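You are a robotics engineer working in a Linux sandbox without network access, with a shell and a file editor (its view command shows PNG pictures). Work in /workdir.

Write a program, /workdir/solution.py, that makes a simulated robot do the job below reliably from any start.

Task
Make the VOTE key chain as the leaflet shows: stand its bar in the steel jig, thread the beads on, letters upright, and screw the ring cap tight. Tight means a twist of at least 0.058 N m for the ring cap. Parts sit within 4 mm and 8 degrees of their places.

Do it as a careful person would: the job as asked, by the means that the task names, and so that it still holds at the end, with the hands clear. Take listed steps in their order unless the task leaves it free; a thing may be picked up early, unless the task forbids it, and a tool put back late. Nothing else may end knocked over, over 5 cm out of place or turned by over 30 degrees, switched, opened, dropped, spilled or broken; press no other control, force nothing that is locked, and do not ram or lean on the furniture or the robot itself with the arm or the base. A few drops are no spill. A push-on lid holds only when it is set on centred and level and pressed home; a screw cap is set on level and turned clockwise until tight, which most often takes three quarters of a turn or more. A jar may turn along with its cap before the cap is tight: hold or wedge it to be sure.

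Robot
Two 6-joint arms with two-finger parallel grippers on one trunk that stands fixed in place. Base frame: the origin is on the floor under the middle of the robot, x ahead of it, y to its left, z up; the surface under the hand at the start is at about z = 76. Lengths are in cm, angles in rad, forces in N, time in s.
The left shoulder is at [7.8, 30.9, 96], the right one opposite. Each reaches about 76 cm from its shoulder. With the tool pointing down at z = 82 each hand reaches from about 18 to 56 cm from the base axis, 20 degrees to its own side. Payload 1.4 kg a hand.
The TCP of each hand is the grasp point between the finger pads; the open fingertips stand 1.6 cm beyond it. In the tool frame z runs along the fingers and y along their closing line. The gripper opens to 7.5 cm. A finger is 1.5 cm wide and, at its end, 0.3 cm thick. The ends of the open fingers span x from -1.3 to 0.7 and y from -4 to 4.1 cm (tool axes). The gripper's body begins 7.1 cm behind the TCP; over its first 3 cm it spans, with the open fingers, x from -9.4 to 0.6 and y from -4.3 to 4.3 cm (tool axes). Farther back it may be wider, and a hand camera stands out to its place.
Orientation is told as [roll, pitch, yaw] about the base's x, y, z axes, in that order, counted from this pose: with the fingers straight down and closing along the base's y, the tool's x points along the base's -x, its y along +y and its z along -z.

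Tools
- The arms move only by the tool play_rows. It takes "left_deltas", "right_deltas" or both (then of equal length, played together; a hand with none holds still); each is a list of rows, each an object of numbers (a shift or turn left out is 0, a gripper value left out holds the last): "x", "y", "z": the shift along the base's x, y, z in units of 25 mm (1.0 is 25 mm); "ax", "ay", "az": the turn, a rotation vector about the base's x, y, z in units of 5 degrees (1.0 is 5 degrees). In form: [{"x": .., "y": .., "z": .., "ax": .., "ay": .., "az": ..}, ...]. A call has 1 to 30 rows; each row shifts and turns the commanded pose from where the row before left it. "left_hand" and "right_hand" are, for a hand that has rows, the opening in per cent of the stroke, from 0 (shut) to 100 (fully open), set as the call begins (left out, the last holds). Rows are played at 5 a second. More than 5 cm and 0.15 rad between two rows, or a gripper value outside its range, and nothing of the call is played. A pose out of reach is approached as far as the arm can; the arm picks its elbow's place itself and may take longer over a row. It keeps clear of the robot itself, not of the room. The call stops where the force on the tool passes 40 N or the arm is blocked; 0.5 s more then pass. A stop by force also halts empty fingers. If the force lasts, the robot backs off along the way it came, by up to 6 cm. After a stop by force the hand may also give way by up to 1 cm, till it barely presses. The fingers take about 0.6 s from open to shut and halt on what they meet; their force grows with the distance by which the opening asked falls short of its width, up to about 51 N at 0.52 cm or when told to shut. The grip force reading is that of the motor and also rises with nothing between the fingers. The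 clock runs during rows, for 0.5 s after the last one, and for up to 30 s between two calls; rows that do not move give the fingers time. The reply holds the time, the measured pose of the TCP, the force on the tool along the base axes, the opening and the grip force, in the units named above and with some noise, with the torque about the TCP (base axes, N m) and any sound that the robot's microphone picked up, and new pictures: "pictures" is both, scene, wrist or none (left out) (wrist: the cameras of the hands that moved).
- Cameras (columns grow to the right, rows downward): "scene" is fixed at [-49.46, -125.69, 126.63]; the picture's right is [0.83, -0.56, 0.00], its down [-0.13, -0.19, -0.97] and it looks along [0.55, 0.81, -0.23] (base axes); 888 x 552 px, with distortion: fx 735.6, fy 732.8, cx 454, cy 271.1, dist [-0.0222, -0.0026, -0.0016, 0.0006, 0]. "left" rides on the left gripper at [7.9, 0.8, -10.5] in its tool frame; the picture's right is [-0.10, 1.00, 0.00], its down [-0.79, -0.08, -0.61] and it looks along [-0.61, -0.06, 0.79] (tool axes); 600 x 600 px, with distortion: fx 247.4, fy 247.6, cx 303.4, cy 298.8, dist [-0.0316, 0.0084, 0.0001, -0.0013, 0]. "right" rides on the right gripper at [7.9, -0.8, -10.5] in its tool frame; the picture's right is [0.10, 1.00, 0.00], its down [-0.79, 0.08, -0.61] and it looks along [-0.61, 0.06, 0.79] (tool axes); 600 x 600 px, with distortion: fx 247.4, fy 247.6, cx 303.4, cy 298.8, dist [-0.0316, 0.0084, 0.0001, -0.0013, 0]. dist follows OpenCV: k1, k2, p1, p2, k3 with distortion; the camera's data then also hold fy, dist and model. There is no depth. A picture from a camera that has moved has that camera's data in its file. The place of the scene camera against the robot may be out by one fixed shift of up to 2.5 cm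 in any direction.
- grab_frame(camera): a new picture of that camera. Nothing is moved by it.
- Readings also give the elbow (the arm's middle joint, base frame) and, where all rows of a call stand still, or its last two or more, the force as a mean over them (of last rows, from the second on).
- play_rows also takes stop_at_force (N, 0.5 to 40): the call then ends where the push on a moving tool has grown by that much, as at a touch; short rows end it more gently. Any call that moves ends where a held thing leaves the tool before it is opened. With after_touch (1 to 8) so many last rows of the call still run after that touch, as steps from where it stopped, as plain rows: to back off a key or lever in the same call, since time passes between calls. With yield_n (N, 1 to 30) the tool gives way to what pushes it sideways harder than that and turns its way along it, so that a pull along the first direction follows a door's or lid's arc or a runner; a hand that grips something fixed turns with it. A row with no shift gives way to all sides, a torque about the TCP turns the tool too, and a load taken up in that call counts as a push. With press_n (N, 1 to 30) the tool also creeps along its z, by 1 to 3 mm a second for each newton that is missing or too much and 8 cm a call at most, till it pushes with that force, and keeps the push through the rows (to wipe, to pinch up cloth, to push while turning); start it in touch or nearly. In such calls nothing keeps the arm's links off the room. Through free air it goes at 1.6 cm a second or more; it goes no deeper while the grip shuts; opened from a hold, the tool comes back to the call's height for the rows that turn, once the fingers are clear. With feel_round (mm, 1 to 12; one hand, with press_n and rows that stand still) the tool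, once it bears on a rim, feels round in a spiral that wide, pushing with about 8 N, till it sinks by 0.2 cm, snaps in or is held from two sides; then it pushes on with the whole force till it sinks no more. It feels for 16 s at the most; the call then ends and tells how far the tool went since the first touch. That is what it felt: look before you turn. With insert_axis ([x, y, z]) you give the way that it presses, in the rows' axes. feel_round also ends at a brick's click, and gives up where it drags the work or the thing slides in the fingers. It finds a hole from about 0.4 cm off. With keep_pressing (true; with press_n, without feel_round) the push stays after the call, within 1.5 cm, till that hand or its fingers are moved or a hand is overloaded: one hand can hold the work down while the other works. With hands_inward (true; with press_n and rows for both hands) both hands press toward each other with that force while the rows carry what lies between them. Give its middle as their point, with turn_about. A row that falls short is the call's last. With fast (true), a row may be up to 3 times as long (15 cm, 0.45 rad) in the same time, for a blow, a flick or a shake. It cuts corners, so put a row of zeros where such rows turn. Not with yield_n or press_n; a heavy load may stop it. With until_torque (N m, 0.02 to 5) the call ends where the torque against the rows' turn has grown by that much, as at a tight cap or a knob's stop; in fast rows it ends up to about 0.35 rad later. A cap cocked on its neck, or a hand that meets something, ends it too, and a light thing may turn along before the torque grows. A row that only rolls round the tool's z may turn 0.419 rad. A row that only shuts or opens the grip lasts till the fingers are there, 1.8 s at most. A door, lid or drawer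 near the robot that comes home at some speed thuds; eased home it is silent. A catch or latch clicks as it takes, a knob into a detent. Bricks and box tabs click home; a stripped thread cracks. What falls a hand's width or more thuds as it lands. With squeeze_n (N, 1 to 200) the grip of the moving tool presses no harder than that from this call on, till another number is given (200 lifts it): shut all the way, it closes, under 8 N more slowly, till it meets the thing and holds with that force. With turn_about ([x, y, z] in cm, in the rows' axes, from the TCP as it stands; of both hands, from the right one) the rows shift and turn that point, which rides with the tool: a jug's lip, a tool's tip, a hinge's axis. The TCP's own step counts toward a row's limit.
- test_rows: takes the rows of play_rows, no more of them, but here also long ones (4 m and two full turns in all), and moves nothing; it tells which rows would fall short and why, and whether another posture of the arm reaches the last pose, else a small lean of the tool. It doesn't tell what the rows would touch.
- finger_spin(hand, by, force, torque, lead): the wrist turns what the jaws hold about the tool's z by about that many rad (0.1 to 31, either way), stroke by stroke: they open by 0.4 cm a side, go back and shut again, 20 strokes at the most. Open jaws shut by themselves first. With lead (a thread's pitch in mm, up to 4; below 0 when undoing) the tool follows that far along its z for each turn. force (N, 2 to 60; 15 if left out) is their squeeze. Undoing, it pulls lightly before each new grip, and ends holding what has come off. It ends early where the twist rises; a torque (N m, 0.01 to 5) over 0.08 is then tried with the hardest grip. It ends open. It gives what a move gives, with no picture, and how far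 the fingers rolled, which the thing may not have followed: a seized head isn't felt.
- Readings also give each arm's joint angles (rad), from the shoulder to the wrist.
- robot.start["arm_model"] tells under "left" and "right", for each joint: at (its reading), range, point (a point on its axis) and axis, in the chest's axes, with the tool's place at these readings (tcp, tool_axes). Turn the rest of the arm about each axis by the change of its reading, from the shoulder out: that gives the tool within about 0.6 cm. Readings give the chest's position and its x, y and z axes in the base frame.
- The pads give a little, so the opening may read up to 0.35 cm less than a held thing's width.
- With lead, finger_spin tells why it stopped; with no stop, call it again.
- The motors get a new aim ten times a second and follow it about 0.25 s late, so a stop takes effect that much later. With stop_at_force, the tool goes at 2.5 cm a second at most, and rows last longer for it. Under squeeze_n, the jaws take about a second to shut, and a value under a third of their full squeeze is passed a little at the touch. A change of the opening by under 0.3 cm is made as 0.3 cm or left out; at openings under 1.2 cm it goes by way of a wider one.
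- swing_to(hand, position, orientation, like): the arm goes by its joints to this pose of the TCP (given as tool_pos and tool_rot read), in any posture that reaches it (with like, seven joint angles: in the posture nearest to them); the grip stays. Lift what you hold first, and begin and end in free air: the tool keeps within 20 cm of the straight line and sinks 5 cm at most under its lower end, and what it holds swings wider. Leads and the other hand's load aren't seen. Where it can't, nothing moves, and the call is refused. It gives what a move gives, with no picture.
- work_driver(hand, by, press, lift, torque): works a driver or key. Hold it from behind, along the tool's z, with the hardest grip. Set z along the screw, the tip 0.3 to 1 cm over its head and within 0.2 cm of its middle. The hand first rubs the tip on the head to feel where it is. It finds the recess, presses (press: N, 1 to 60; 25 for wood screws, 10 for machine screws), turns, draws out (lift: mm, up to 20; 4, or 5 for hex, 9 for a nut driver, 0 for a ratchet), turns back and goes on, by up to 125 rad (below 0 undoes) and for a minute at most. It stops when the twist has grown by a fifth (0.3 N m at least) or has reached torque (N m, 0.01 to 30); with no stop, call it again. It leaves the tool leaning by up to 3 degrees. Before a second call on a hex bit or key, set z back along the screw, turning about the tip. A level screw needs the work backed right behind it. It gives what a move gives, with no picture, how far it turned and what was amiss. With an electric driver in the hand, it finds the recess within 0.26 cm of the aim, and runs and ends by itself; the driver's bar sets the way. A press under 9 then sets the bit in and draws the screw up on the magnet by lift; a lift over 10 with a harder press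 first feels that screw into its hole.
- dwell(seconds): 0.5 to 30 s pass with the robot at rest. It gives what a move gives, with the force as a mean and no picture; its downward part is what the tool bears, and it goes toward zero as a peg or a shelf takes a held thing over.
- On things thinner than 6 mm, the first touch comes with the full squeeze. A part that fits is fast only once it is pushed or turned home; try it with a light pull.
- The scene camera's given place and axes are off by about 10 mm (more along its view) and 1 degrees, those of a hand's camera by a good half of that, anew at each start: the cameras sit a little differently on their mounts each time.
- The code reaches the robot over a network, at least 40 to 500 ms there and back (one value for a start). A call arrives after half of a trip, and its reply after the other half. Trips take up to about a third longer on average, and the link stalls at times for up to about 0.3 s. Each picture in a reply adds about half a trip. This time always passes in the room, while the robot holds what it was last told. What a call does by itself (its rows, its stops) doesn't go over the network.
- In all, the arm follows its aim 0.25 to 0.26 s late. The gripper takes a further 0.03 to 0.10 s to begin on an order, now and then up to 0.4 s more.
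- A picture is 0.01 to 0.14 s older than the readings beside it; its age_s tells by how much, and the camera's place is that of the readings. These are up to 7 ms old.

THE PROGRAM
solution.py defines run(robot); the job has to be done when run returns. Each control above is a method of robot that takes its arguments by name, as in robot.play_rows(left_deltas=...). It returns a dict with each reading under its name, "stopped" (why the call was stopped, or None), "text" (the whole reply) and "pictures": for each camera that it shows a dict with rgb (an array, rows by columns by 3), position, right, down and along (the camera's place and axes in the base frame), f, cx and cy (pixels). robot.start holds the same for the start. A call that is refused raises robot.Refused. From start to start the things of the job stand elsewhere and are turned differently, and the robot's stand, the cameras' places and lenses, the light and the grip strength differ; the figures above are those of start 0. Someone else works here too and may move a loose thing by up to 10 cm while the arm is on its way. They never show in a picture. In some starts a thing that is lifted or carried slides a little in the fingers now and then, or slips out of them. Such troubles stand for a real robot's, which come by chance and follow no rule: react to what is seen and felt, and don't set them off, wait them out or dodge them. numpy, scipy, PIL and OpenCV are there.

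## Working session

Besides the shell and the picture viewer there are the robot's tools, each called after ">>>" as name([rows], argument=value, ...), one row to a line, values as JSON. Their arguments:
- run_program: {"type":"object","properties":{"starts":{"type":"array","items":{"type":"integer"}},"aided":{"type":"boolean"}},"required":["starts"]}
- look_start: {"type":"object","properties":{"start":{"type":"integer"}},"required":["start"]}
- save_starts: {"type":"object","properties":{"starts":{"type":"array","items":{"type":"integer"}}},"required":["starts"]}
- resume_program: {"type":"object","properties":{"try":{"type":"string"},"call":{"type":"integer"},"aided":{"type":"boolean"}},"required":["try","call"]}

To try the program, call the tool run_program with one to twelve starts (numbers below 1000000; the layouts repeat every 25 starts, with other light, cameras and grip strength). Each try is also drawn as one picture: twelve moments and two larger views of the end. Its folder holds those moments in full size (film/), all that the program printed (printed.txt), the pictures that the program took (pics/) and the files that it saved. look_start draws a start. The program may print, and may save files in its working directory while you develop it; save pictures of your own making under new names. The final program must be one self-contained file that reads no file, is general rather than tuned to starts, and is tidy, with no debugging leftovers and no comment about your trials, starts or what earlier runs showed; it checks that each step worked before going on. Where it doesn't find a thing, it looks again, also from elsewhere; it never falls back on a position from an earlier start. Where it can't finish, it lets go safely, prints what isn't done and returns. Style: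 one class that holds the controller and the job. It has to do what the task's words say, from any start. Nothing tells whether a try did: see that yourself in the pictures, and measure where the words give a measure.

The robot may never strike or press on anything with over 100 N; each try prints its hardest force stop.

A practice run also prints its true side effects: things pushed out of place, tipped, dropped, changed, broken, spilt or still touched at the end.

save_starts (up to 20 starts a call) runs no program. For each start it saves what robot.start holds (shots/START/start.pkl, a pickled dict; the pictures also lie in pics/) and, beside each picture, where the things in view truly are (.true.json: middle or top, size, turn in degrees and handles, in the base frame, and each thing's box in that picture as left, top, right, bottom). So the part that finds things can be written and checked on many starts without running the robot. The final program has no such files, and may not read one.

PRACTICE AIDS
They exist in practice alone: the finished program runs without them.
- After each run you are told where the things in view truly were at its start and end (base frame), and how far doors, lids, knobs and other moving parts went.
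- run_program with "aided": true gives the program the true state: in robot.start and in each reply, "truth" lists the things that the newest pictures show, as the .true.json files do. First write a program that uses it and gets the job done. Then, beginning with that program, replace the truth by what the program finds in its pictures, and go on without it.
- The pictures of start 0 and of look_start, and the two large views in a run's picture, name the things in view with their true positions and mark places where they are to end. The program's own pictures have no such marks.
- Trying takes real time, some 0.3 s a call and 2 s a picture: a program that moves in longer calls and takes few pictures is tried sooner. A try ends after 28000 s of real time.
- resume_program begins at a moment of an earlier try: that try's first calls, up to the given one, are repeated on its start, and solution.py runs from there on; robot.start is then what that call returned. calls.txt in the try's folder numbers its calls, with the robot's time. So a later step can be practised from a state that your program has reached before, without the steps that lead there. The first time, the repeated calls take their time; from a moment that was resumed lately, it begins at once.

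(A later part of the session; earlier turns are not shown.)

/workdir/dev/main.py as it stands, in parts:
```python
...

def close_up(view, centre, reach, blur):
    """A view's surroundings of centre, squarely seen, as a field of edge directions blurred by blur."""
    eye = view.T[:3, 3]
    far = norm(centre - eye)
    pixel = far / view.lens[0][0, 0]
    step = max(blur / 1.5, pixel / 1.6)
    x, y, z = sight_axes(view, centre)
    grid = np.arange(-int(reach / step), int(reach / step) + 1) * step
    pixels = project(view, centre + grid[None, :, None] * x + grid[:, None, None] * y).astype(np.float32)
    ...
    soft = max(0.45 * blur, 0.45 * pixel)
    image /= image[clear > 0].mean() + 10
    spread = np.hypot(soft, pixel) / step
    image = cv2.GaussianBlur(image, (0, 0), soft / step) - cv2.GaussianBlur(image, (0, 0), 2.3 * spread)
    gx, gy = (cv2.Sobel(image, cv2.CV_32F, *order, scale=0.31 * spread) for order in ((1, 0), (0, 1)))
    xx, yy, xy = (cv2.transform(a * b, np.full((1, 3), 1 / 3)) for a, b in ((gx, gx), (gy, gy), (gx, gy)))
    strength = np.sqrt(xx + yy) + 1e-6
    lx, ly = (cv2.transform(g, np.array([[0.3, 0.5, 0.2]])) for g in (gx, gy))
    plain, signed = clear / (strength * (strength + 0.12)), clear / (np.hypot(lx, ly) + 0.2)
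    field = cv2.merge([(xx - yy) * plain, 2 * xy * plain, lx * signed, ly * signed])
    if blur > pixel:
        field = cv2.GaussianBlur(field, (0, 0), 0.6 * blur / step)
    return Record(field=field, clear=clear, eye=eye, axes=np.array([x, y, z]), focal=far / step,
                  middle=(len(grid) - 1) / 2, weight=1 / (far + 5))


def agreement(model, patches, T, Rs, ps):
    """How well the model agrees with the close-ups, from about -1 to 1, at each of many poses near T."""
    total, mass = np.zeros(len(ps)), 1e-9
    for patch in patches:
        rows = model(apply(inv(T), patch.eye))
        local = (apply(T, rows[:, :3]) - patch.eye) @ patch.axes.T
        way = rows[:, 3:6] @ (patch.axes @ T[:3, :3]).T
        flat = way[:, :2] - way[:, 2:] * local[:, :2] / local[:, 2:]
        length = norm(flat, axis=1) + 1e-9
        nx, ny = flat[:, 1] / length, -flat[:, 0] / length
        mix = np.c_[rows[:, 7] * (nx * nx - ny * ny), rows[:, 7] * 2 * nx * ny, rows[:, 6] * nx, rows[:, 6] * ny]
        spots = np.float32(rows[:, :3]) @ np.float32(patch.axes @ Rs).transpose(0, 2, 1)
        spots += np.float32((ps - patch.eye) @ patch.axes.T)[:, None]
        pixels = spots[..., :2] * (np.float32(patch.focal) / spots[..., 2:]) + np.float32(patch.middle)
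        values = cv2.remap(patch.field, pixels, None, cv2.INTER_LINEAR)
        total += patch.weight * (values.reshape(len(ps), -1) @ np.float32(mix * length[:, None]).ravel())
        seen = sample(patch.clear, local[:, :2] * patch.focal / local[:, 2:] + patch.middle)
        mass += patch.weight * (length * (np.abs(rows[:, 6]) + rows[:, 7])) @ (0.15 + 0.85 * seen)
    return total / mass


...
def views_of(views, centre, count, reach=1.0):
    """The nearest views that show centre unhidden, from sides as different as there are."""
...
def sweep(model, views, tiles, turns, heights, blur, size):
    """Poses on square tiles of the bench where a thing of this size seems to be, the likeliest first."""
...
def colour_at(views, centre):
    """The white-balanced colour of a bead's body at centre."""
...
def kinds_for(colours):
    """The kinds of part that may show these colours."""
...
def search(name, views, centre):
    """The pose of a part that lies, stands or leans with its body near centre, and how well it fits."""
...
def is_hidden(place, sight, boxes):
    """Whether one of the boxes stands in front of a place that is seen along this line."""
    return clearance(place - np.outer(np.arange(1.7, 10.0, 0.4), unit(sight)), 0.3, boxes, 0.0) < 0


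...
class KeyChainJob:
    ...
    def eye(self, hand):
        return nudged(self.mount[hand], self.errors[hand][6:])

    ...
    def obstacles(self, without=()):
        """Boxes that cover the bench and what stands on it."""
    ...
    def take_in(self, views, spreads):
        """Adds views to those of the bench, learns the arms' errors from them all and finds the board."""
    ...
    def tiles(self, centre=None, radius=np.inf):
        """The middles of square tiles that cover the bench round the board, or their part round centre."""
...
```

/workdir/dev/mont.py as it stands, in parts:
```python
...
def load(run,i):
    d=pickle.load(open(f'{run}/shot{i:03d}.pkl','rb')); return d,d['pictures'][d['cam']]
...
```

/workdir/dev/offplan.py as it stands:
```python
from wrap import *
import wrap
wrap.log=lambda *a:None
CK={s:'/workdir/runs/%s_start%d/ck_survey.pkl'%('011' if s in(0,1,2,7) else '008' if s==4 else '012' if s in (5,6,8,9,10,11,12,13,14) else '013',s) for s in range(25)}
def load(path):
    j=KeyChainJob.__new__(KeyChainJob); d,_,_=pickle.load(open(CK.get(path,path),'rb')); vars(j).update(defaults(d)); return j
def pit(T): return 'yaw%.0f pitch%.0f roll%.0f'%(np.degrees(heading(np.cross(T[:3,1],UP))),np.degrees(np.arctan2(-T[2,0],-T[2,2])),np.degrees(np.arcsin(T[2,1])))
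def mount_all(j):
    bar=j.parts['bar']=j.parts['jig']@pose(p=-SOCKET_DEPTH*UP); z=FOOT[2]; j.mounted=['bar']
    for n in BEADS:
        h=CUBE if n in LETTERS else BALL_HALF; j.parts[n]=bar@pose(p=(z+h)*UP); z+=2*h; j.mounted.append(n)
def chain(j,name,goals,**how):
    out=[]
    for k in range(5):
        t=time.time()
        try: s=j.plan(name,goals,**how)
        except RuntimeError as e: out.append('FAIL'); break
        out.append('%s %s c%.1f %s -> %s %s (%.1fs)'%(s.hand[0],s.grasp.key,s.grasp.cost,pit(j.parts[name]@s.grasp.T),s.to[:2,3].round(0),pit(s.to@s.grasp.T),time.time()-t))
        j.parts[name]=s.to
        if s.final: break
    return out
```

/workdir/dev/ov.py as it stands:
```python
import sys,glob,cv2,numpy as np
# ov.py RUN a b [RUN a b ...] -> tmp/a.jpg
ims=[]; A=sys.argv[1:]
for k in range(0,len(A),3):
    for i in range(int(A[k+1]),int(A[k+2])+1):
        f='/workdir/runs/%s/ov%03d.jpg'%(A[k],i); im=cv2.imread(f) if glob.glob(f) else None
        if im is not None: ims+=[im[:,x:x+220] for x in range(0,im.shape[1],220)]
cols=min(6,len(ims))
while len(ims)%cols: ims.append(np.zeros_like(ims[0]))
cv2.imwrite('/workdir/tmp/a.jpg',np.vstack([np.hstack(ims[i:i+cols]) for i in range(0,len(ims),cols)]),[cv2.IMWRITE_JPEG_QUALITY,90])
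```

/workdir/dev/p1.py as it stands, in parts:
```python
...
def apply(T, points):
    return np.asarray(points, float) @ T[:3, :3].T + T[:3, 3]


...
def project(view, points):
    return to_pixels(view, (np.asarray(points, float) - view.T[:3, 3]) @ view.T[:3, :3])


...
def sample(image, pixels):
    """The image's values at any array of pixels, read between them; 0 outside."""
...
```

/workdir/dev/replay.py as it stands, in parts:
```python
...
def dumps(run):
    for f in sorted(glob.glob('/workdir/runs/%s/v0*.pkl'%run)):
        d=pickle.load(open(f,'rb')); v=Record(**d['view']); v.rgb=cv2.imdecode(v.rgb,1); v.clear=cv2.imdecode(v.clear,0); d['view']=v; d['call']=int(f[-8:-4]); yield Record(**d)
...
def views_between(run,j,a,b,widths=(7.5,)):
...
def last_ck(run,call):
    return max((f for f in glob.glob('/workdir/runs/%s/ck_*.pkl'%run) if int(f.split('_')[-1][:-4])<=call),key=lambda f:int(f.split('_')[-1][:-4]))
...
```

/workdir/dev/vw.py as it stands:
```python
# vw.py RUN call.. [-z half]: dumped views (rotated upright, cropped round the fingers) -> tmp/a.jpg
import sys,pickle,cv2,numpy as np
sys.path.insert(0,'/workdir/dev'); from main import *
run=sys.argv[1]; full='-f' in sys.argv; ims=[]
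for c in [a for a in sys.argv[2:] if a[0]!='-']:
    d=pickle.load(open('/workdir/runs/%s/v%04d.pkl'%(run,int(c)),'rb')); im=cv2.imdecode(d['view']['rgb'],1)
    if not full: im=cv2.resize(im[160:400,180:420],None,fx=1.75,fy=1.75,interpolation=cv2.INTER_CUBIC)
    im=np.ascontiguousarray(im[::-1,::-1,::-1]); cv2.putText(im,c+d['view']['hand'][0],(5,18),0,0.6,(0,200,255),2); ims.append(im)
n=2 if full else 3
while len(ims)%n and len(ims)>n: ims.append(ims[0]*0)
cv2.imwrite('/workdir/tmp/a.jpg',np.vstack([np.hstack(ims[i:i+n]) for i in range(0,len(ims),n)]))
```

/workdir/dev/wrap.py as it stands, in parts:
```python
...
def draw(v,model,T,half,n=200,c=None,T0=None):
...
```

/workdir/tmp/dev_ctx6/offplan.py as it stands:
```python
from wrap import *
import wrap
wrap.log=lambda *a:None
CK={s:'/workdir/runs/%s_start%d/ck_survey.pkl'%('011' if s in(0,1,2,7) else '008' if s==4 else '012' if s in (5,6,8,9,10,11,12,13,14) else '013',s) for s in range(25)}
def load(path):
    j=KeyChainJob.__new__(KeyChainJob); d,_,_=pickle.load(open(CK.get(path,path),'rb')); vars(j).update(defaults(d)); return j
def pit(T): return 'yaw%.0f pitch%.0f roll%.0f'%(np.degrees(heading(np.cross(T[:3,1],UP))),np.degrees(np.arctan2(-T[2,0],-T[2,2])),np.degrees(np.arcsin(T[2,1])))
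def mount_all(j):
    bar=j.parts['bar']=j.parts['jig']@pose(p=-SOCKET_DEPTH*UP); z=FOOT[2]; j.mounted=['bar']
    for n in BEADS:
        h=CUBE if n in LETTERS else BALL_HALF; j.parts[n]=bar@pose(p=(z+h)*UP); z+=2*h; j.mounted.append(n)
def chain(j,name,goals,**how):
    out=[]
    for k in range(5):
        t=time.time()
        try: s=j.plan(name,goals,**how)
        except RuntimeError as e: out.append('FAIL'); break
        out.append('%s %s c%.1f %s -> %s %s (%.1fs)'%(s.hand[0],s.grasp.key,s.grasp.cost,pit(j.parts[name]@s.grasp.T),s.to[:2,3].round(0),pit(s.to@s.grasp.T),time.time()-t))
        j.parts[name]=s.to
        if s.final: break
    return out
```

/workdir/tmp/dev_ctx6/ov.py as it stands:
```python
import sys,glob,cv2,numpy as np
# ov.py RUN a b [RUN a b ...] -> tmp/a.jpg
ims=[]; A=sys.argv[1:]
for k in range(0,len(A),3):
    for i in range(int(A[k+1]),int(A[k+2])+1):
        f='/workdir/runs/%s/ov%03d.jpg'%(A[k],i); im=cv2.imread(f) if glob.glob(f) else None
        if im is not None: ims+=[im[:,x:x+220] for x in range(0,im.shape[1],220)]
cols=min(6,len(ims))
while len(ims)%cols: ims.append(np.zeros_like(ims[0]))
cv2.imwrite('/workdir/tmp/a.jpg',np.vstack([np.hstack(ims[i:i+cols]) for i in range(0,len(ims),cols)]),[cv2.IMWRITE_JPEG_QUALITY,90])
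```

```bash
cd /workdir; for r in 3 6 8 21; do echo == $r; grep "!!\|ERR mm" runs/029_start$r/log.txt | cut -c1-200; done
```

```text
== 3
  64  128.5 c 83.4  ERR mm jig [0 0 0] bar [0 0 0] first round [0 0 0] last round [0 0 1] E [0 0 0] cap [0 1 0] V [0 0 1] T [0 0 1] O [0 0 1]
 289  595.4 c179.2    !! RuntimeError('the last round is not to be found') @ thread>fetch
 422  903.0 c325.8  ERR mm bar [0 1 0] first round [0 0 0] E [0 0 0] V [0 0 0] T [0 0 0] O [0 0 0] jig [0 1 0] cap [-117  422    0]
 422  903.0 c325.8    !! RuntimeError('the last round is not to be found') @ thread>fetch
 550 1211.8 c472.9  ERR mm bar [ 0 -1  0] first round [0 0 0] E [0 0 1] V [0 0 1] T [0 0 1] O [0 0 1] jig [ 0 -1  0] cap [-1  0  0] last round [0 0 0]
 590 1286.4 c488.9    !! RuntimeError('the cap could not be taken where it was') @ set_cap>fetch>pick>take_hold
 661 1419.1 c547.3  ERR mm bar [0 1 0] first round [0 0 0] E [0 0 1] V [0 0 1] T [0 0 1] O [0 0 1] last round [ 0  0 82] jig [0 1 0] cap [-123  422   -7]
== 6
  65  133.4 c 96.1  ERR mm jig [0 0 0] bar [0 1 0] first round [0 0 0] last round [0 0 0] V [0 1 2] O [-1  0  1] E [0 0 1] cap [0 0 0] T [0 0 1]
 326  677.4 c199.5    !! RuntimeError('the cap could not be taken where it was') @ set_cap>fetch>pick>take_hold
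 404  846.0 c334.4  ERR mm bar [0 0 0] first round [2 0 0] last round [-1  0  0] V [-1  0  0] O [0 0 0] T [0 0 0] E [-1  0  0] jig [0 0 0] cap [277 359 -31]
== 8
  71  174.9 c145.7  ERR mm jig [ 0 -1  0] bar [ 0  0 -1] cap [0 0 0] first round [0 0 0] O [0 1 0] V [ 0 -1  0] T [0 1 0] E [0 0 0] last round [0 1 0]
 105  257.1 c177.3    !! RuntimeError('the first round could not be taken where it was') @ thread>fetch>pick>take_hold
 232  546.4 c303.6  ERR mm bar [0 0 0] jig [0 0 0] cap [0 0 0] first round [0 0 0] O [0 0 0] T [0 0 0] V [ 0 -1  0] E [-1  0  1] last round [0 0 2]
 415  896.9 c371.1    !! RuntimeError('the V could not be taken where it was') @ thread>fetch>pick>take_hold
 554 1225.1 c522.9  ERR mm bar [0 0 0] first round [0 1 0] E [0 0 1] T [0 0 1] O [0 0 1] jig [0 0 0] cap [1 0 0] V [0 0 1] last round [ 0 -1  1]
 641 1398.3 c555.9    !! RuntimeError('the cap could not be taken where it was') @ set_cap>fetch>pick>take_hold
 712 1520.7 c600.8  ERR mm bar [0 0 0] first round [-1  0  0] E [0 0 1] T [0 0 1] O [-1  0  1] last round [-1  0 82] V [0 1 1] jig [0 0 0] cap [251 291   0]
 722 1563.1 c609.1    !! RuntimeError("the cap isn't in the fingers as it should be") @ set_cap>fetch>pick>see_load
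 726 1601.5 c646.1    !! RuntimeError("the cap isn't in the fingers as it should be") @ stand_clear>set_aside>put_down>see_load
== 21
  66  139.4 c130.4  ERR mm jig [ 0 -1  0] bar [0 0 0] first round [0 0 0] last round [0 0 0] cap [1 1 0] V [0 1 1] E [0 0 1] T [0 2 0] O [0 0 0]
 337  688.0 c205.9    !! RuntimeError('the cap could not be taken where it was') @ set_cap>fetch>pick>take_hold
 408  825.3 c257.3  ERR mm bar [0 0 0] first round [1 0 0] last round [ 0  0 -5] E [0 0 0] T [0 0 1] O [0 1 1] V [-1  1  1] jig [1 0 0] cap [270 418   0]
 449  923.3 c271.9    !! RuntimeError('the jig is no longer where it was') @ set_cap>feed>sight_load
 521 1068.5 c315.2  ERR mm bar [0 0 0] first round [0 0 0] last round [-1  0 -5] E [-1  0  0] T [-1  0  0] O [1 1 0] V [0 1 0] cap [-2 -1 -3] jig [0 0 0]
 536 1132.5 c363.6    !! RuntimeError('the cap could not be taken where it was') @ set_cap>fetch>pick>take_hold
 613 1312.4 c513.6  ERR mm bar [1 0 0] first round [1 0 0] last round [ 0  0 -5] E [0 0 0] T [0 0 0] O [0 1 0] V [-1  1  0] jig [1 0 0] cap [  82  397 -108]
 616 1327.1 c518.1    !! RuntimeError('the cap could not be taken where it was') @ set_cap>fetch>pick>take_hold
```

```bash
cd /workdir; cat > dev/seg.sh <<'E'
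# seg.sh RUN a b [width]: the log between two calls, shortened
awk -v a=$2 -v b=$3 '$1>=a && $1<=b' /workdir/runs/$1/log.txt | grep -v '>snap\|CHECKP' | sed 's/ *[0-9.]* c *[0-9.]*  */ /; s/| bar\[.*//; s/opening=//; s/  */ /g; s/ M \[[^]]*\]//; s/ turn 0.0 shift \[[^]]*\]//; s/> play //' | cut -c1-${4:-170}
E
bash dev/seg.sh 029_start6 314 326; echo; bash dev/seg.sh 029_start21 326 337; echo;  bash dev/seg.sh 029_start3 580 590
```

```text
 314 fit ov121 cap_model l s=0.39 rda [0.16 0.16 0.01]
 314 = see_load {hand=left}
 314 truth cap[37.6 13.3 77.9] y88.0 t97 err[-1.3 1.5 1.1] dyaw1 tilt98 
 315 l 7 p [35.51 12.92 77.99] tr [ 1 -1 -1] F [-2.7 0.8 6.7] w 1.19 30.2 
 315 let_go left [[35. 14. 76.8] z[ 0.99 -0. -0.14]]
 316 l 1 {'left_hand': 29.07} p [35.49 12.85 78.07] tr [ 1 -1 -1] F [-0.6 0.4 -0.1] w 2.18 0.1 
 316 withdraw left
 317 l 9 p [33.73 12.97 81.41] tr [-1 0 1] F [ 2.5 0.1 -0.6] w 2.18 0.0 
 317 find_again cap
 318 l 4 p [38.53 12.56 84.55] tr [ 1 -2 0] F [ 1.2 -0.4 -1.3] w 2.18 0.1 
 320 l 11 p [37.37 14.83 83.92] tr [1 0 1] F [-1. 2.5 -0.2] w 2.18 0.0 
 322 l 23 p [37.12 10.74 84.79] tr [0 0 0] F [ 1.5 -1.5 -0.6] w 2.18 0.0 
 323 identify (cap) ({hand=left},{hand=left},{hand=left}) ([35.69 14. 76.7 ]) 0.33
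 323 = identify ()
 323 plan cap list24 91.60 set
 323 = plan {key=(left,(barrel,37,5)) grasp={key=(barrel,37,5) 2.48 cost=0.00} to=[[ 38.94 -28.58 89.25] z[0. 0. 1.]] final=True}
 323 pick cap left {key=(barrel,37,5) 2.48 cost=0.00}
 323 take_hold cap left {key=(barrel,37,5) 2.48 cost=0.00} 4.50
 324 l 12 {'left_hand': 33.07} p [36.18 12.74 82.94] tr [ 0 1 -3] F [-3.8 1.5 -0.1] w 2.48 0.1 
 324 close_in cap left [[35.65 13.9 78.07] z[-0.05 -0.03 -1. ]]
 324 confirm cap left 0.70
 325 fit ov122 cap_model l s=0.29 rda [-0.88 -0.72 -0.08]
 325 = confirm False
 325 truth cap[37.8 13.3 76.5] y88.0 t97 err[-1.1 0.4 0.7] dyaw-1 tilt100 
 325 = close_in False
 326 l 1 p [36.19 12.73 82.94] tr [ 0 2 -3] F [-2.3 2. 1. ] w 2.48 0.1 
 326 !! RuntimeError('the cap could not be taken where it was') @ set_cap>fetch>pick>take_hold
 326 recover
 326 survey
 326 scan

 326 l 22 p [28.94 42.36 96.61] tr [-1 1 0] F [2. 0.7 0. ] w 2.58 0.1 
 327 r 1 {'right_hand': 15.47} p [ 50.43 -26.6 93.52] tr [ 0 0 -1] F [ 2.6 0. -2. ] w 1.14 0.0 
 328 r 18 {'right_hand': 15.47} p [50.2 3.75 83.98] tr [ 3 -1 -3] F [-5.4 -2.6 -0.1] w 1.14 0.1 
 328 close_in cap right [[50.34 1.29 78.71] z[ 0.32 0.15 -0.93]]
 328 confirm cap right 0.70
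 329 fit ov142 cap_model r s=0.51 rda [-0.73 2.16 -0.21]
 329 truth cap[51.8 4.5 77.3] y-95.0 t97 err[-2.1 0.9 0.4] dyaw1 tilt96 
 330 r 4 p [50.53 3.61 81.61] tr [ 2 -1 -3] F [-0.1 0. 1.8] w 1.14 0.0 
 330 confirm cap right
 331 fit ov143 cap_model r s=0.48 rda [-0.32 -0.32 0.02]
 331 truth cap[51.8 4.5 77.3] y-95.0 t97 err[-2.1 0.9 0.4] dyaw1 tilt96 
 332 r 6 p [50.74 3.53 79.41] tr [ 1 -1 -3] F [-0.1 0.6 2.9] w 1.14 0.0 
 332 confirm cap right 0.25
 333 fit ov144 cap_model r s=0.48 rda [-0.26 -0.42 0.03]
 333 truth cap[51.8 4.5 77.3] y-95.0 t97 err[-2.1 0.9 0.4] dyaw1 tilt96 
 333 = close_in True
 334 r 1 {'squeeze_n': 5.0, 'right_hand': 0.0} p [50.83 3.57 79.5 ] tr [ 0 -1 -4] F [0.6 0.2 2.5] w 0.0 0.9 
 335 r 1 {'squeeze_n': 35.0, 'right_hand': 0.0} p [50.83 3.57 79.5 ] tr [ 0 -1 -4] F [0. 0. 1.7] w 0.0 1.3 
 336 r 1 {'right_hand': 15.47} p [50.85 3.54 79.43] tr [ 0 -1 -3] F [-4.5 -2.3 1.5] w 1.2 0.2 
 337 r 9 p [50.8 3.4 83.38] tr [0 0 2] F [-0.6 0.1 -1.6] w 1.2 0.0 
 337 !! RuntimeError('the cap could not be taken where it was') @ set_cap>fetch>pick>take_hold
 337 recover
 337 survey
 337 scan

 580 check_seated last round ({hand=right},{hand=left})
 580 TRUTH jig[45.4 -5.5 77.1] y37.0 t0 err[-0. -0.5 0. ] dyaw1 tilt0 
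 580 set_cap
 580 fetch cap list24 91.60 (right,left)
 580 plan cap list24 91.60 set
 580 = plan {key=(left,list5) grasp={key=list5 1.16 cost=0.00} to=[[41. 36. 76.8] z[ 0. -0.99 -0.14]] final=False}
 580 pick cap left {key=list5 1.16 cost=0.00}
 580 take_hold cap left {key=list5 1.16 cost=0.00} 4.50
 581 l 8 {'left_hand': 15.47} p [38.4 15.68 82.16] tr [-1 1 1] F [0.6 0.3 0.9] w 1.1 0.1 
 581 close_in cap left [[37.33 16.23 77.74] z[-0.01 -0.18 -0.98]]
 581 confirm cap left 0.70
 582 fit ov124 cap_model l s=0.37 rda [-0.58 0.72 -0.07]
 582 truth cap[39.6 15.5 76.5] y-172.0 t99 err[-0.6 0.4 0.3] dyaw-0 tilt100 
 583 l 4 p [38.12 15.69 79.73] tr [0 1 1] F [-0.4 1.6 1.3] w 1.1 0.1 
 583 confirm cap left
 584 fit ov125 cap_model l s=0.40 rda [-0.32 0.3 -0.03]
 584 truth cap[39.6 15.5 76.5] y-172.0 t99 err[-0.6 0.4 0.3] dyaw-0 tilt100 
 585 l 5 p [38.13 15.67 77.81] tr [0 1 0] F [ 0.7 -0.2 0.7] w 1.1 0.1 
 585 confirm cap left 0.25
 586 fit ov126 cap_model l s=0.42 rda [-0.42 -0.41 0.05]
 586 truth cap[39.6 15.5 76.5] y-172.0 t99 err[-0.6 0.4 0.3] dyaw-0 tilt100 
 586 = close_in True
 587 l 1 {'squeeze_n': 5.0, 'left_hand': 0.0} p [38.11 15.74 77.82] tr [0 0 0] F [-0.6 -0.1 4.8] w 0.23 26.3 
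 588 l 1 {'squeeze_n': 35.0, 'left_hand': 0.0} p [38.11 15.73 77.81] tr [0 0 0] F [-0.9 0.7 3.9] w 0.11 31.3 
 589 l 1 {'left_hand': 15.47} p [38.07 15.75 77.77] tr [0 0 1] F [-2.1 1.5 1.5] w 1.14 0.0 
 590 l 9 p [38.16 15.76 82.04] tr [-1 0 3] F [-0.2 0.4 -2. ] w 1.14 0.1 
 590 !! RuntimeError('the cap could not be taken where it was') @ set_cap>fetch>pick>take_hold
 590 recover
 590 survey
 590 scan
```

```bash
cd /workdir; bash dev/seg.sh 029_start8 94 105 | tail -22; echo; bash dev/seg.sh 029_start8 404 415 | tail -18; echo;  bash dev/seg.sh 029_start8 630 641 | tail -18; echo;  bash dev/seg.sh 029_start8 713 722 | head -26
```

```text
 101 check_seated bar ({hand=right},{hand=left})
 101 TRUTH jig[45.4 -7.4 77.1] y2.0 t0 err[-0.1 -0.6 0. ] dyaw0 tilt0 
 101 thread first round
 101 fetch first round list144 92.30
 101 plan first round list144 92.30 set
 101 = plan {key=(right,(waist,30)) grasp={key=(waist,30) 3.00 cost=0.00} to=[[44.36 -7.38 80.15] z[-0. 0. 1.]] final=True}
 101 pick first round right {key=(waist,30) 3.00 cost=0.00}
 101 take_hold first round right {key=(waist,30) 3.00 cost=0.00} 4.50
 101 park left
 102 l 16 p [31.25 42.02 97.26] tr [-1 0 0] F [-2. -1.3 -1.3] w 7.5 0.0 
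 103 r 14 {'right_hand': 40.0} p [35.77 9.07 82.93] tr [-1 1 -2] F [-0.3 0.2 1.1] w 2.99 0.1 
 103 close_in first round right [[35.26 8.19 77.66] z[ 0.7 -0.11 -0.71]]
 103 confirm first round right 0.70
 104 fit ov21 round_model r s=0.15 rda [ 0.72 1.45 -0. ]
 104 = confirm False
 104 truth first round[38.4 3.1 76.7] y-139.0 t0 err[-14.1 48.8 0. ] dyaw40 tilt0 
 104 = close_in False
 105 r 1 p [35.89 9. 82.87] tr [ 0 1 -2] F [-0.3 0.9 1.1] w 2.99 0.0 
 105 !! RuntimeError('the first round could not be taken where it was') @ thread>fetch>pick>take_hold
 105 recover
 105 survey
 105 scan

 411 plan V list4 92.45 set
 411 = plan {key=(right,(letters,28)) grasp={key=(letters,28) 2.90 cost=0.00} to=[[44.43 -7.22 86.8 ] z[-0. -0. 1.]] final=True}
 411 pick V right {key=(letters,28) 2.90 cost=0.00}
 411 take_hold V right {key=(letters,28) 2.90 cost=0.00} 4.50
 411 park left
 412 l 19 p [31.15 42.39 97.34] tr [ 1 -2 0] F [1.7 2.1 1.1] w 2.66 0.0 
 413 r 20 {'right_hand': 38.67} p [39.41 15.35 83.66] tr [ 2 0 -1] F [ 0.9 1.4 -0.8] w 2.97 0.1 
 413 close_in V right [[38.98 14.6 78.43] z[ 0.02 0.21 -0.98]]
 413 confirm V right 0.70
 414 fit ov116 cube_model('V',) r s=0.24 rda [-3.66 6. -0. ]
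 414 = confirm False
 414 truth V[39. 15.5 76.8] y-29.0 t90 err[10.6 -8.7 5. ] dyaw-3 tilt27 
 414 = close_in False
 415 r 1 p [39.4 15.34 83.66] tr [ 2 0 -1] F [1.9 3.2 0.1] w 2.97 0.1 
 415 !! RuntimeError('the V could not be taken where it was') @ thread>fetch>pick>take_hold
 415 recover
 415 survey
 415 scan

 633 truth cap[47.9 16. 77.3] y-59.0 t97 err[ 0.7 -0.2 0.4] dyaw1 tilt98 
 634 l 4 p [46.39 16.51 81.12] tr [ 0 1 -1] F [-3.9 0.3 1.4] w 1.25 0.0 
 634 confirm cap left
 635 fit ov149 cap_model l s=0.52 rda [ 1.25 -0.22 -0. ]
 635 truth cap[47.9 16. 77.3] y-59.0 t97 err[ 0.7 -0.2 0.4] dyaw1 tilt98 
 636 l 7 p [46.33 16.72 79.04] tr [ 1 1 -2] F [ 1. -0.6 1.4] w 1.25 0.1 
 636 confirm cap left 0.25
 637 fit ov150 cap_model l s=0.50 rda [-0.73 -0.78 0.08]
 637 truth cap[47.9 16. 77.3] y-59.0 t97 err[ 0.7 -0.2 0.4] dyaw1 tilt98 
 637 = close_in True
 638 l 1 {'squeeze_n': 5.0, 'left_hand': 0.0} p [46.45 16.72 79.02] tr [ 0 1 -2] F [-0.5 0.5 2.6] w 0.0 38.9 
 639 l 1 {'squeeze_n': 35.0, 'left_hand': 0.0} p [46.45 16.72 79.01] tr [ 0 1 -1] F [-0.3 1. 1.6] w 0.0 38.9 
 640 l 1 {'left_hand': 15.47} p [46.36 16.78 78.97] tr [ 1 0 -1] F [ 0.7 -0.6 1.6] w 1.21 0.1 
 641 l 9 p [46.43 16.7 83.27] tr [0 1 1] F [-0.3 -0.5 -2.3] w 1.21 0.0 
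 641 !! RuntimeError('the cap could not be taken where it was') @ set_cap>fetch>pick>take_hold
 641 recover
 641 survey
 641 scan

 713 l 13 {'left_hand': 15.47} p [46.89 15.73 83.77] tr [ 3 2 -2] F [-1.2 0.3 0.3] w 1.21 0.0 
 713 close_in cap left [[46.14 16.29 78.74] z[ 0.19 -0.09 -0.98]]
 713 confirm cap left 0.70
 714 fit ov151 cap_model l s=0.51 rda [ 0.44 0.44 -0.05]
 714 truth cap[48.5 15.2 77.3] y-54.0 t97 err[251.2 290.7 0.1] dyaw-26 tilt96 
 715 l 4 p [47. 15.86 81.32] tr [ 3 1 -2] F [-0.9 -0.8 1.8] w 1.21 0.1 
 715 confirm cap left
 716 fit ov152 cap_model l s=0.48 rda [ 0.73 -0.2 0.01]
 716 truth cap[48.5 15.2 77.3] y-54.0 t97 err[251.2 290.7 0.1] dyaw-26 tilt96 
 717 l 7 p [47.25 15.97 79.05] tr [ 1 2 -1] F [-2.2 -0.4 1.2] w 1.21 0.1 
 717 confirm cap left 0.25
 718 fit ov153 cap_model l s=0.50 rda [-0.05 0.16 -0.02]
 718 truth cap[48.5 15.2 77.3] y-54.0 t97 err[251.2 290.7 0.1] dyaw-26 tilt96 
 718 = close_in True
 719 l 1 {'squeeze_n': 5.0, 'left_hand': 0.0} p [47.34 15.98 79.03] tr [ 1 1 -1] F [-3.5 0.3 1.3] w 0.37 19.2 
 720 l 1 {'squeeze_n': 35.0, 'left_hand': 0.0} p [47.33 15.9 79.04] tr [ 1 2 -1] F [-4.9 0.5 2.1] w 0.33 31.0 
 721 l 6 p [47.36 15.91 81.75] tr [1 1 1] F [ 1.3 -0.3 -2.4] w 0.26 27.1 
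 721 see_load left
 722 fit ov154 cap_model l s=0.10 rda [-0.02 -2.83 -0.09]
 722 !! RuntimeError("the cap isn't in the fingers as it should be") @ set_cap>fetch>pick>see_load
 722 recover
 722 stand_clear
 722 park right
```

```bash
cd /workdir; bash dev/seg.sh 029_start3 272 289 | tail -22; echo; bash dev/seg.sh 029_start21 444 449 | head -14; echo;  bash dev/seg.sh 029_start21 522 536 | tail -16; echo;  bash dev/seg.sh 029_start21 614 616 | head -12
```

```text
 277 put_down left [[38. 2. 76.9] z[ 0.71 -0.71 0. ]]
 278 l 23 p [38.57 1.34 81.48] tr [-1 0 -1] F [-2.7 3.1 0.6] w 1.37 29.2 
 279 l 4 p [38.57 1.27 79.99] tr [-1 -1 -1] F [0.1 0.8 1. ] w 1.37 29.7 
 279 see_load left
 280 fit ov107 round_model l s=0.34 rda [-0.3 0.51 0. ]
 280 = see_load {hand=left}
 280 truth last round[38.9 2.1 78.5] y46.0 t90 err[ 0. -0.5 0.6] dyaw-0 tilt90 
 281 l 6 p [38.53 1.32 78.4 ] tr [-1 -2 -2] F [-0.8 0.4 1. ] w 1.37 29.6 
 281 let_go left [[38. 2. 76.9] z[ 0.71 -0.71 0. ]]
 282 l 1 {'left_hand': 26.67} p [38.5 1.3 78.38] tr [-1 -2 -1] F [ 0.4 -0.2 1.8] w 1.98 0.0 
 282 withdraw left
 283 l 9 p [38.5 1.38 82.12] tr [ 0 -1 2] F [ 1.4 -1.2 -2.2] w 1.98 0.1 
 283 find_again last round
 284 l 8 p [36.16 -0.11 84.48] tr [-2 -1 -2] F [ 0.9 -0.2 -0.2] w 1.98 0.0 
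 286 l 11 p [38.71 -1.84 84.46] tr [2 1 2] F [ 3.8 -1.2 -1.5] w 1.98 0.1 
 288 l 10 p [41.51 -0.12 84.82] tr [ 0 1 -1] F [-2.3 3.1 0. ] w 1.98 0.2 
 289 identify (last round) ({hand=left},{hand=left},{hand=left}) ([38. 2. 76.9]) 0.33
 289 = identify ()
 289 !! RuntimeError('the last round is not to be found') @ thread>fetch
 289 recover
 289 survey
 289 scan

 444 fit ov155 cap_model l s=0.31 rda [-0.77 -0.66 -0.06]
 444 = see_load {hand=left}
 444 truth cap[45.3 20.2 79.1] y-28.0 t97 err[338.4 692.1 -0.4] dyaw-25 tilt104 
 444 = fetch (left,[[ 51.42 -26.84 89.25] z[ 0. -0. 1.]])
 444 feed left [[ 51.42 -26.84 89.6 ] z[ 0. -0. 1.]] [[ 51.42 -26.84 89.25] z[ 0. -0. 1.]] {} 0.67 0.25 0.09
 444 park right
 445 r 11 p [ 31.76 -41.18 97.28] tr [-1 0 -1] F [ 2.2 -1. 2.2] w 1.2 0.1 
 446 l 21 p [ 52.57 -24.52 91.86] tr [1 0 1] F [-3.7 3.4 2.7] w 1.17 33.4 
 446 post_observer left [ 51.42 -26.84 90.6 ] ([[ 50.93 -25.77 90.11] z[ 0.47 -0.88 0.13]],[[ 50.93 -25.77 92.11] z[ 0.47 -0.88 0.13]],[[ 50.93 -25.77 89.76] z[ 0.47 -0.8
 447 r 12 p [ 49.05 -31.19 97.75] tr [0 0 1] F [-4.3 2.5 0.1] w 1.2 0.0 
 448 l 5 p [ 52.84 -24.36 90.76] tr [ 0 0 -2] F [-1.3 0.2 0.6] w 1.17 33.7 
 448 sight_load left {} True
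 448 see_load left
 449 fit ov156 cap_model l s=0.36 rda [-0.1 0.32 0.03]

 533 plan cap list24 91.60 set
 533 = plan {key=(left,(barrel,37,5)) grasp={key=(barrel,37,5) 2.48 cost=0.00} to=[[ 51.4 -26.71 89.25] z[ 0. -0. 1.]] final=True}
 533 pick cap left {key=(barrel,37,5) 2.48 cost=0.00}
 533 take_hold cap left {key=(barrel,37,5) 2.48 cost=0.00} 4.50
 534 l 21 {'left_hand': 33.07} p [44.72 13.77 82.42] tr [ 0 1 -2] F [-5.7 0.3 1.1] w 2.46 0.0 
 534 close_in cap left [[44.82 12.25 77.9 ] z[ 0.07 -0.13 -0.99]]
 534 confirm cap left 0.70
 535 fit ov159 cap_model l s=0.29 rda [0.58 0.44 0.05]
 535 = confirm False
 535 truth cap[45.9 14.5 76.5] y123.0 t97 err[344.4 333.8 -0.2] dyaw16 tilt98 
 535 = close_in False
 536 l 1 p [44.75 13.76 82.43] tr [ 0 1 -2] F [-3.8 0.8 -0.3] w 2.46 0.1 
 536 !! RuntimeError('the cap could not be taken where it was') @ set_cap>fetch>pick>take_hold
 536 recover
 536 survey
 536 scan

 614 l 17 {'left_hand': 33.07} p [44.74 13.89 82.6 ] tr [-1 0 -1] F [-0.9 0.1 0.4] w 2.46 0.0 
 614 close_in cap left [[44.84 12.23 77.96] z[-0.07 -0.17 -0.98]]
 614 confirm cap left 0.70
 615 fit ov160 cap_model l s=0.27 rda [ 0.3 -0.3 -0.03]
 615 = confirm False
 615 truth cap[45.9 14.5 76.5] y123.0 t97 err[332.7 517.4 0.3] dyaw-12 tilt98 
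 615 = close_in False
 616 l 1 p [44.75 13.86 82.6 ] tr [-1 0 -1] F [-3.5 0.3 0.1] w 2.46 0.0 
 616 !! RuntimeError('the cap could not be taken where it was') @ set_cap>fetch>pick>take_hold
 616 recover
 616 stand_clear
 616 park right
```

```bash
cd /workdir; bash dev/seg.sh 029_start3 262 276 | grep "plan\|truth" | head -4;  bash dev/seg.sh 029_start3 350 556 | grep "identify\|truth\|= plan" | head -24; cat > tmp/t.py <<'E'
from replay import *
for d in dumps('029_start3'):
    if 279<d.call<292: print(d.call,[t['centre'] for t in d.truth if t['name']=='round bead'])
E
./py tmp/t.py; ./py dev/vw.py 029_start21 449 535 -f; cp tmp/a.jpg tmp/b.jpg; grep -A4 "^ 449" runs/029_start21/log.txt | grep "fit ov" | cut -c1-150; python3 dev/ov.py 029_start21 155 160 029_start8 149 154
```

```text
 267 plan last round list48 92.30 set
 267 = plan {key=(left,(holes)) grasp={key=(holes) 2.00 cost=0.50} to=[[38. 2. 76.9] z[ 0.71 -0.71 0. ]] final=False}
 269 truth last round[53.4 21.2 76.8] y-164.0 t78 err[-0.1 0. 0.6] dyaw-9 tilt78 
 271 truth last round[53.4 21.2 76.8] y-164.0 t78 err[-0.1 0. 0.6] dyaw-9 tilt78 
 360 identify (bar) list35 ([47.73 6.28 78.3 ]) 0.30
 360 = identify ()
 360 identify list8 list35 list22 0.42
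 360 = identify ([38.05 2.48 76.8 ])
 360 identify list8 list35 list4 0.42
 360 = identify ()
 366 identify list8 ({hand=right},{hand=right},{hand=right}) ([38.05 2.48 76.8 ]) 0.35
 366 = identify ([38.05 2.48 76.8 ])
 410 identify list8 list21 list8 0.42
 410 = identify ()
 450 identify (bar) list14 ([47.71 6.19 78.3 ]) 0.30
 450 = identify ()
 493 identify (bar) list35 ([47.76 6.32 78.3 ]) 0.30
 493 = identify ()
 493 identify list8 list35 list21 0.42
 493 = identify ([38.05 2.52 76.8 ])
 493 identify list8 list35 ([39.05 16.72 76.8 ],[56.05 1.32 77.6 ],[55.45 -1.68 77.6 ]) 0.42
 493 = identify ()
 499 identify list8 ({hand=right},{hand=right},{hand=right}) ([38.05 2.52 76.8 ]) 0.35
 499 = identify ([38.05 2.52 76.8 ])
 544 identify list8 list21 list11 0.42
 544 = identify ([38.25 2.32 76.8 ])
 550 identify list8 ({hand=right},{hand=right},{hand=right}) ([38.25 2.32 76.8 ]) 0.31
 550 = identify ()
280 [[38.9, 2.1, 78.5], [45.4, -5.6, 79.9]]
285 [[38.9, 2.4, 76.8], [45.4, -5.6, 79.9]]
287 [[38.9, 2.4, 76.8], [45.4, -5.6, 79.9]]
289 [[38.9, 2.4, 76.8], [45.4, -5.6, 79.9]]
 449  923.3 c271.8          fit ov156 cap_model l s=0.36 turn 0.0 shift [-0.21  0.11  0.24] rda [-0.1   0.32  0.03]
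 449  923.3 c271.9        fit ov157 stack_model([(functool l s=0.29 turn 0.0 shift [ 1.15  0.31 -0.28] rda [ 1.12 -0.5   0.06]
```

View /workdir/tmp/a.jpg

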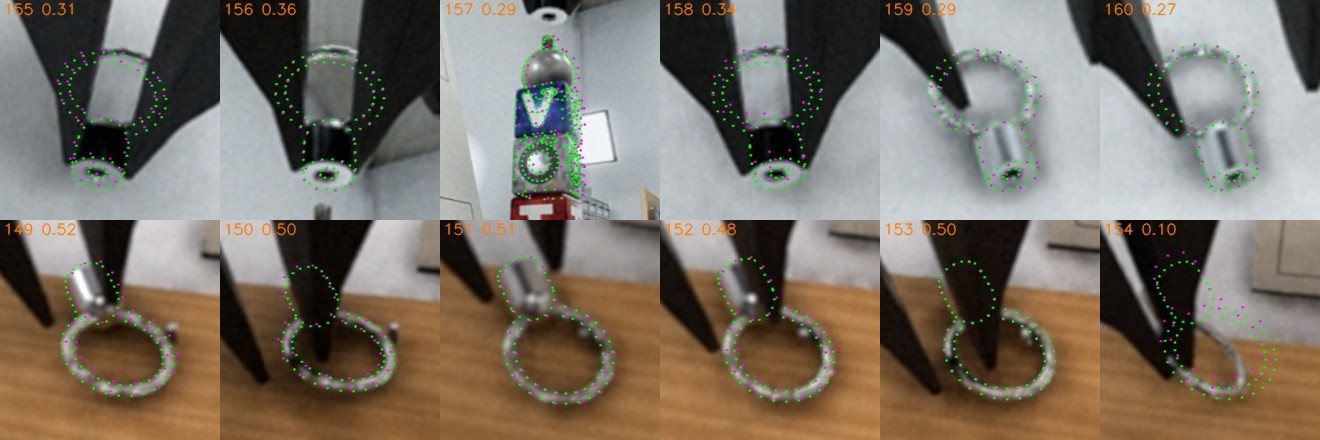

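```bash
cd /workdir
cat > tmp/ct.py <<'E'
from replay import *
src=open('/workdir/dev/main.py').read(); i=src.index('def close_up(view'); k=src.index('def agreement')
def variant(expr):
    s=src[i:k].replace("    plain, signed = clear / (strength * (strength + 0.12)), clear / (np.hypot(lx, ly) + 0.2)","    c=%s\n    plain, signed = clear / (strength * (strength + c)), clear / (np.hypot(lx, ly) + 1.67*c)"%expr)
    exec(s,vars(M))
cases=[]
for run,a,b,c,true in (('029_start3',289,317,360,{'round':[(38.9,2.4)],'cap':[(39.6,15.5)]}),('029_start21',536,564,607,{'cap':[(45.9,14.5)]})):
    j=load(last_ck(run,a)); j.high,j.views,j.pairs=views_between(run,j,a,b,(7.5,2.2)),[],[]
    j.take_in(j.high+views_between(run,j,b,c,(7.5,2.2)),(6,4,3,2,1.5,1,0.7,0.5,0.5)); j.high=j.views[:14]
    ps=[T[:3,3] for T in sweep(lump_model,j.views,j.tiles(),[np.eye(3)],(0.0,0.8),0.2,1.0)[:9]]
    boxes=j.obstacles()
    cases.append((j,[(p,views_of([v for v in j.views if not is_hidden(p,p-v.T[:3,3],boxes)],p,6)) for p in ps]))
for expr in ('0.12','0.06','np.clip(0.5*np.percentile(strength[clear>0],95),0.03,0.12)'):
    variant(expr); print(expr[:12])
    for j,L in cases:
        print('  ',' '.join('(%.0f,%.0f)r%.0f/c%.0f'%(p[0],p[1],100*search('round',vs,p)[1],100*search('cap',vs,p)[1]) for p,vs in L if len(vs)>1),flush=True)
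E
time ./py tmp/ct.py
```

```text
0.12
   (38,2)r47/c20 (48,6)r28/c18 (39,14)r31/c44 (39,17)r24/c44 (41,-5)r22/c29 (54,-14)r23/c33 (39,6)r10/c14 (39,18)r20/c42
   (45,12)r35/c31 (47,13)r27/c34 (53,-16)r31/c23 (56,-39)r16/c12 (57,-41)r16/c12 (53,-29)r12/c22 (60,-6)r24/c33 (59,-16)r16/c28
0.06
   (38,2)r57/c23 (48,6)r35/c23 (39,14)r36/c51 (39,17)r31/c51 (41,-5)r28/c34 (54,-14)r27/c37 (39,6)r13/c17 (39,18)r24/c50
   (45,12)r42/c38 (47,13)r33/c41 (53,-16)r38/c27 (56,-39)r17/c14 (57,-41)r19/c14 (53,-29)r15/c25 (60,-6)r28/c39 (59,-16)r19/c35
np.clip(0.5*
   (38,2)r45/c21 (48,6)r28/c18 (39,14)r31/c44 (39,17)r24/c44 (41,-5)r22/c29 (54,-14)r23/c31 (39,6)r11/c14 (39,18)r20/c43
   (45,12)r35/c32 (47,13)r27/c34 (53,-16)r31/c23 (56,-39)r16/c12 (57,-41)r17/c12 (53,-29)r12/c22 (60,-6)r24/c33 (59,-16)r16/c28
real	3m45.575s
user	3m38.712s
sys	0m2.279s
```

```bash
cd /workdir; cat > tmp/t.py <<'E'
from replay import *
D=[d for d in dumps('029_start3') if d.call in(285,287,289)]; vs=[d.view for d in D]; p=np.array([38,2,76.9])
print(kinds_for(colour_at(vs,p)),len(views_of(vs,p,6)),[sample(v.clear,project(v,p[None])) for v in vs])
T,s=search('round',vs,p); print(s,T[:3,3],T[:3,2],apply(D[0].G,[38.9,2.4,76.8]))
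for k in 'O','E': print(k,search(k,vs,p)[1])
ims=[draw(v,round_model,T,2.0) for v in vs]+[draw(v,None,T,2.0) for v in vs]
cv2.imwrite('tmp/a.jpg',np.hstack(ims)[:,:,::-1])
E
./py tmp/t.py
```

```text
['round', 'O', 'cap', 'E'] 3 [array([1], dtype=uint8), array([1], dtype=uint8), array([1], dtype=uint8)]
0.2910022302137797 [37.89  2.37 76.89] [-0.66  0.73 -0.15] [38.05  2.45 76.8 ]
O 0.12877467178978702
E 0.1236339096583244
```

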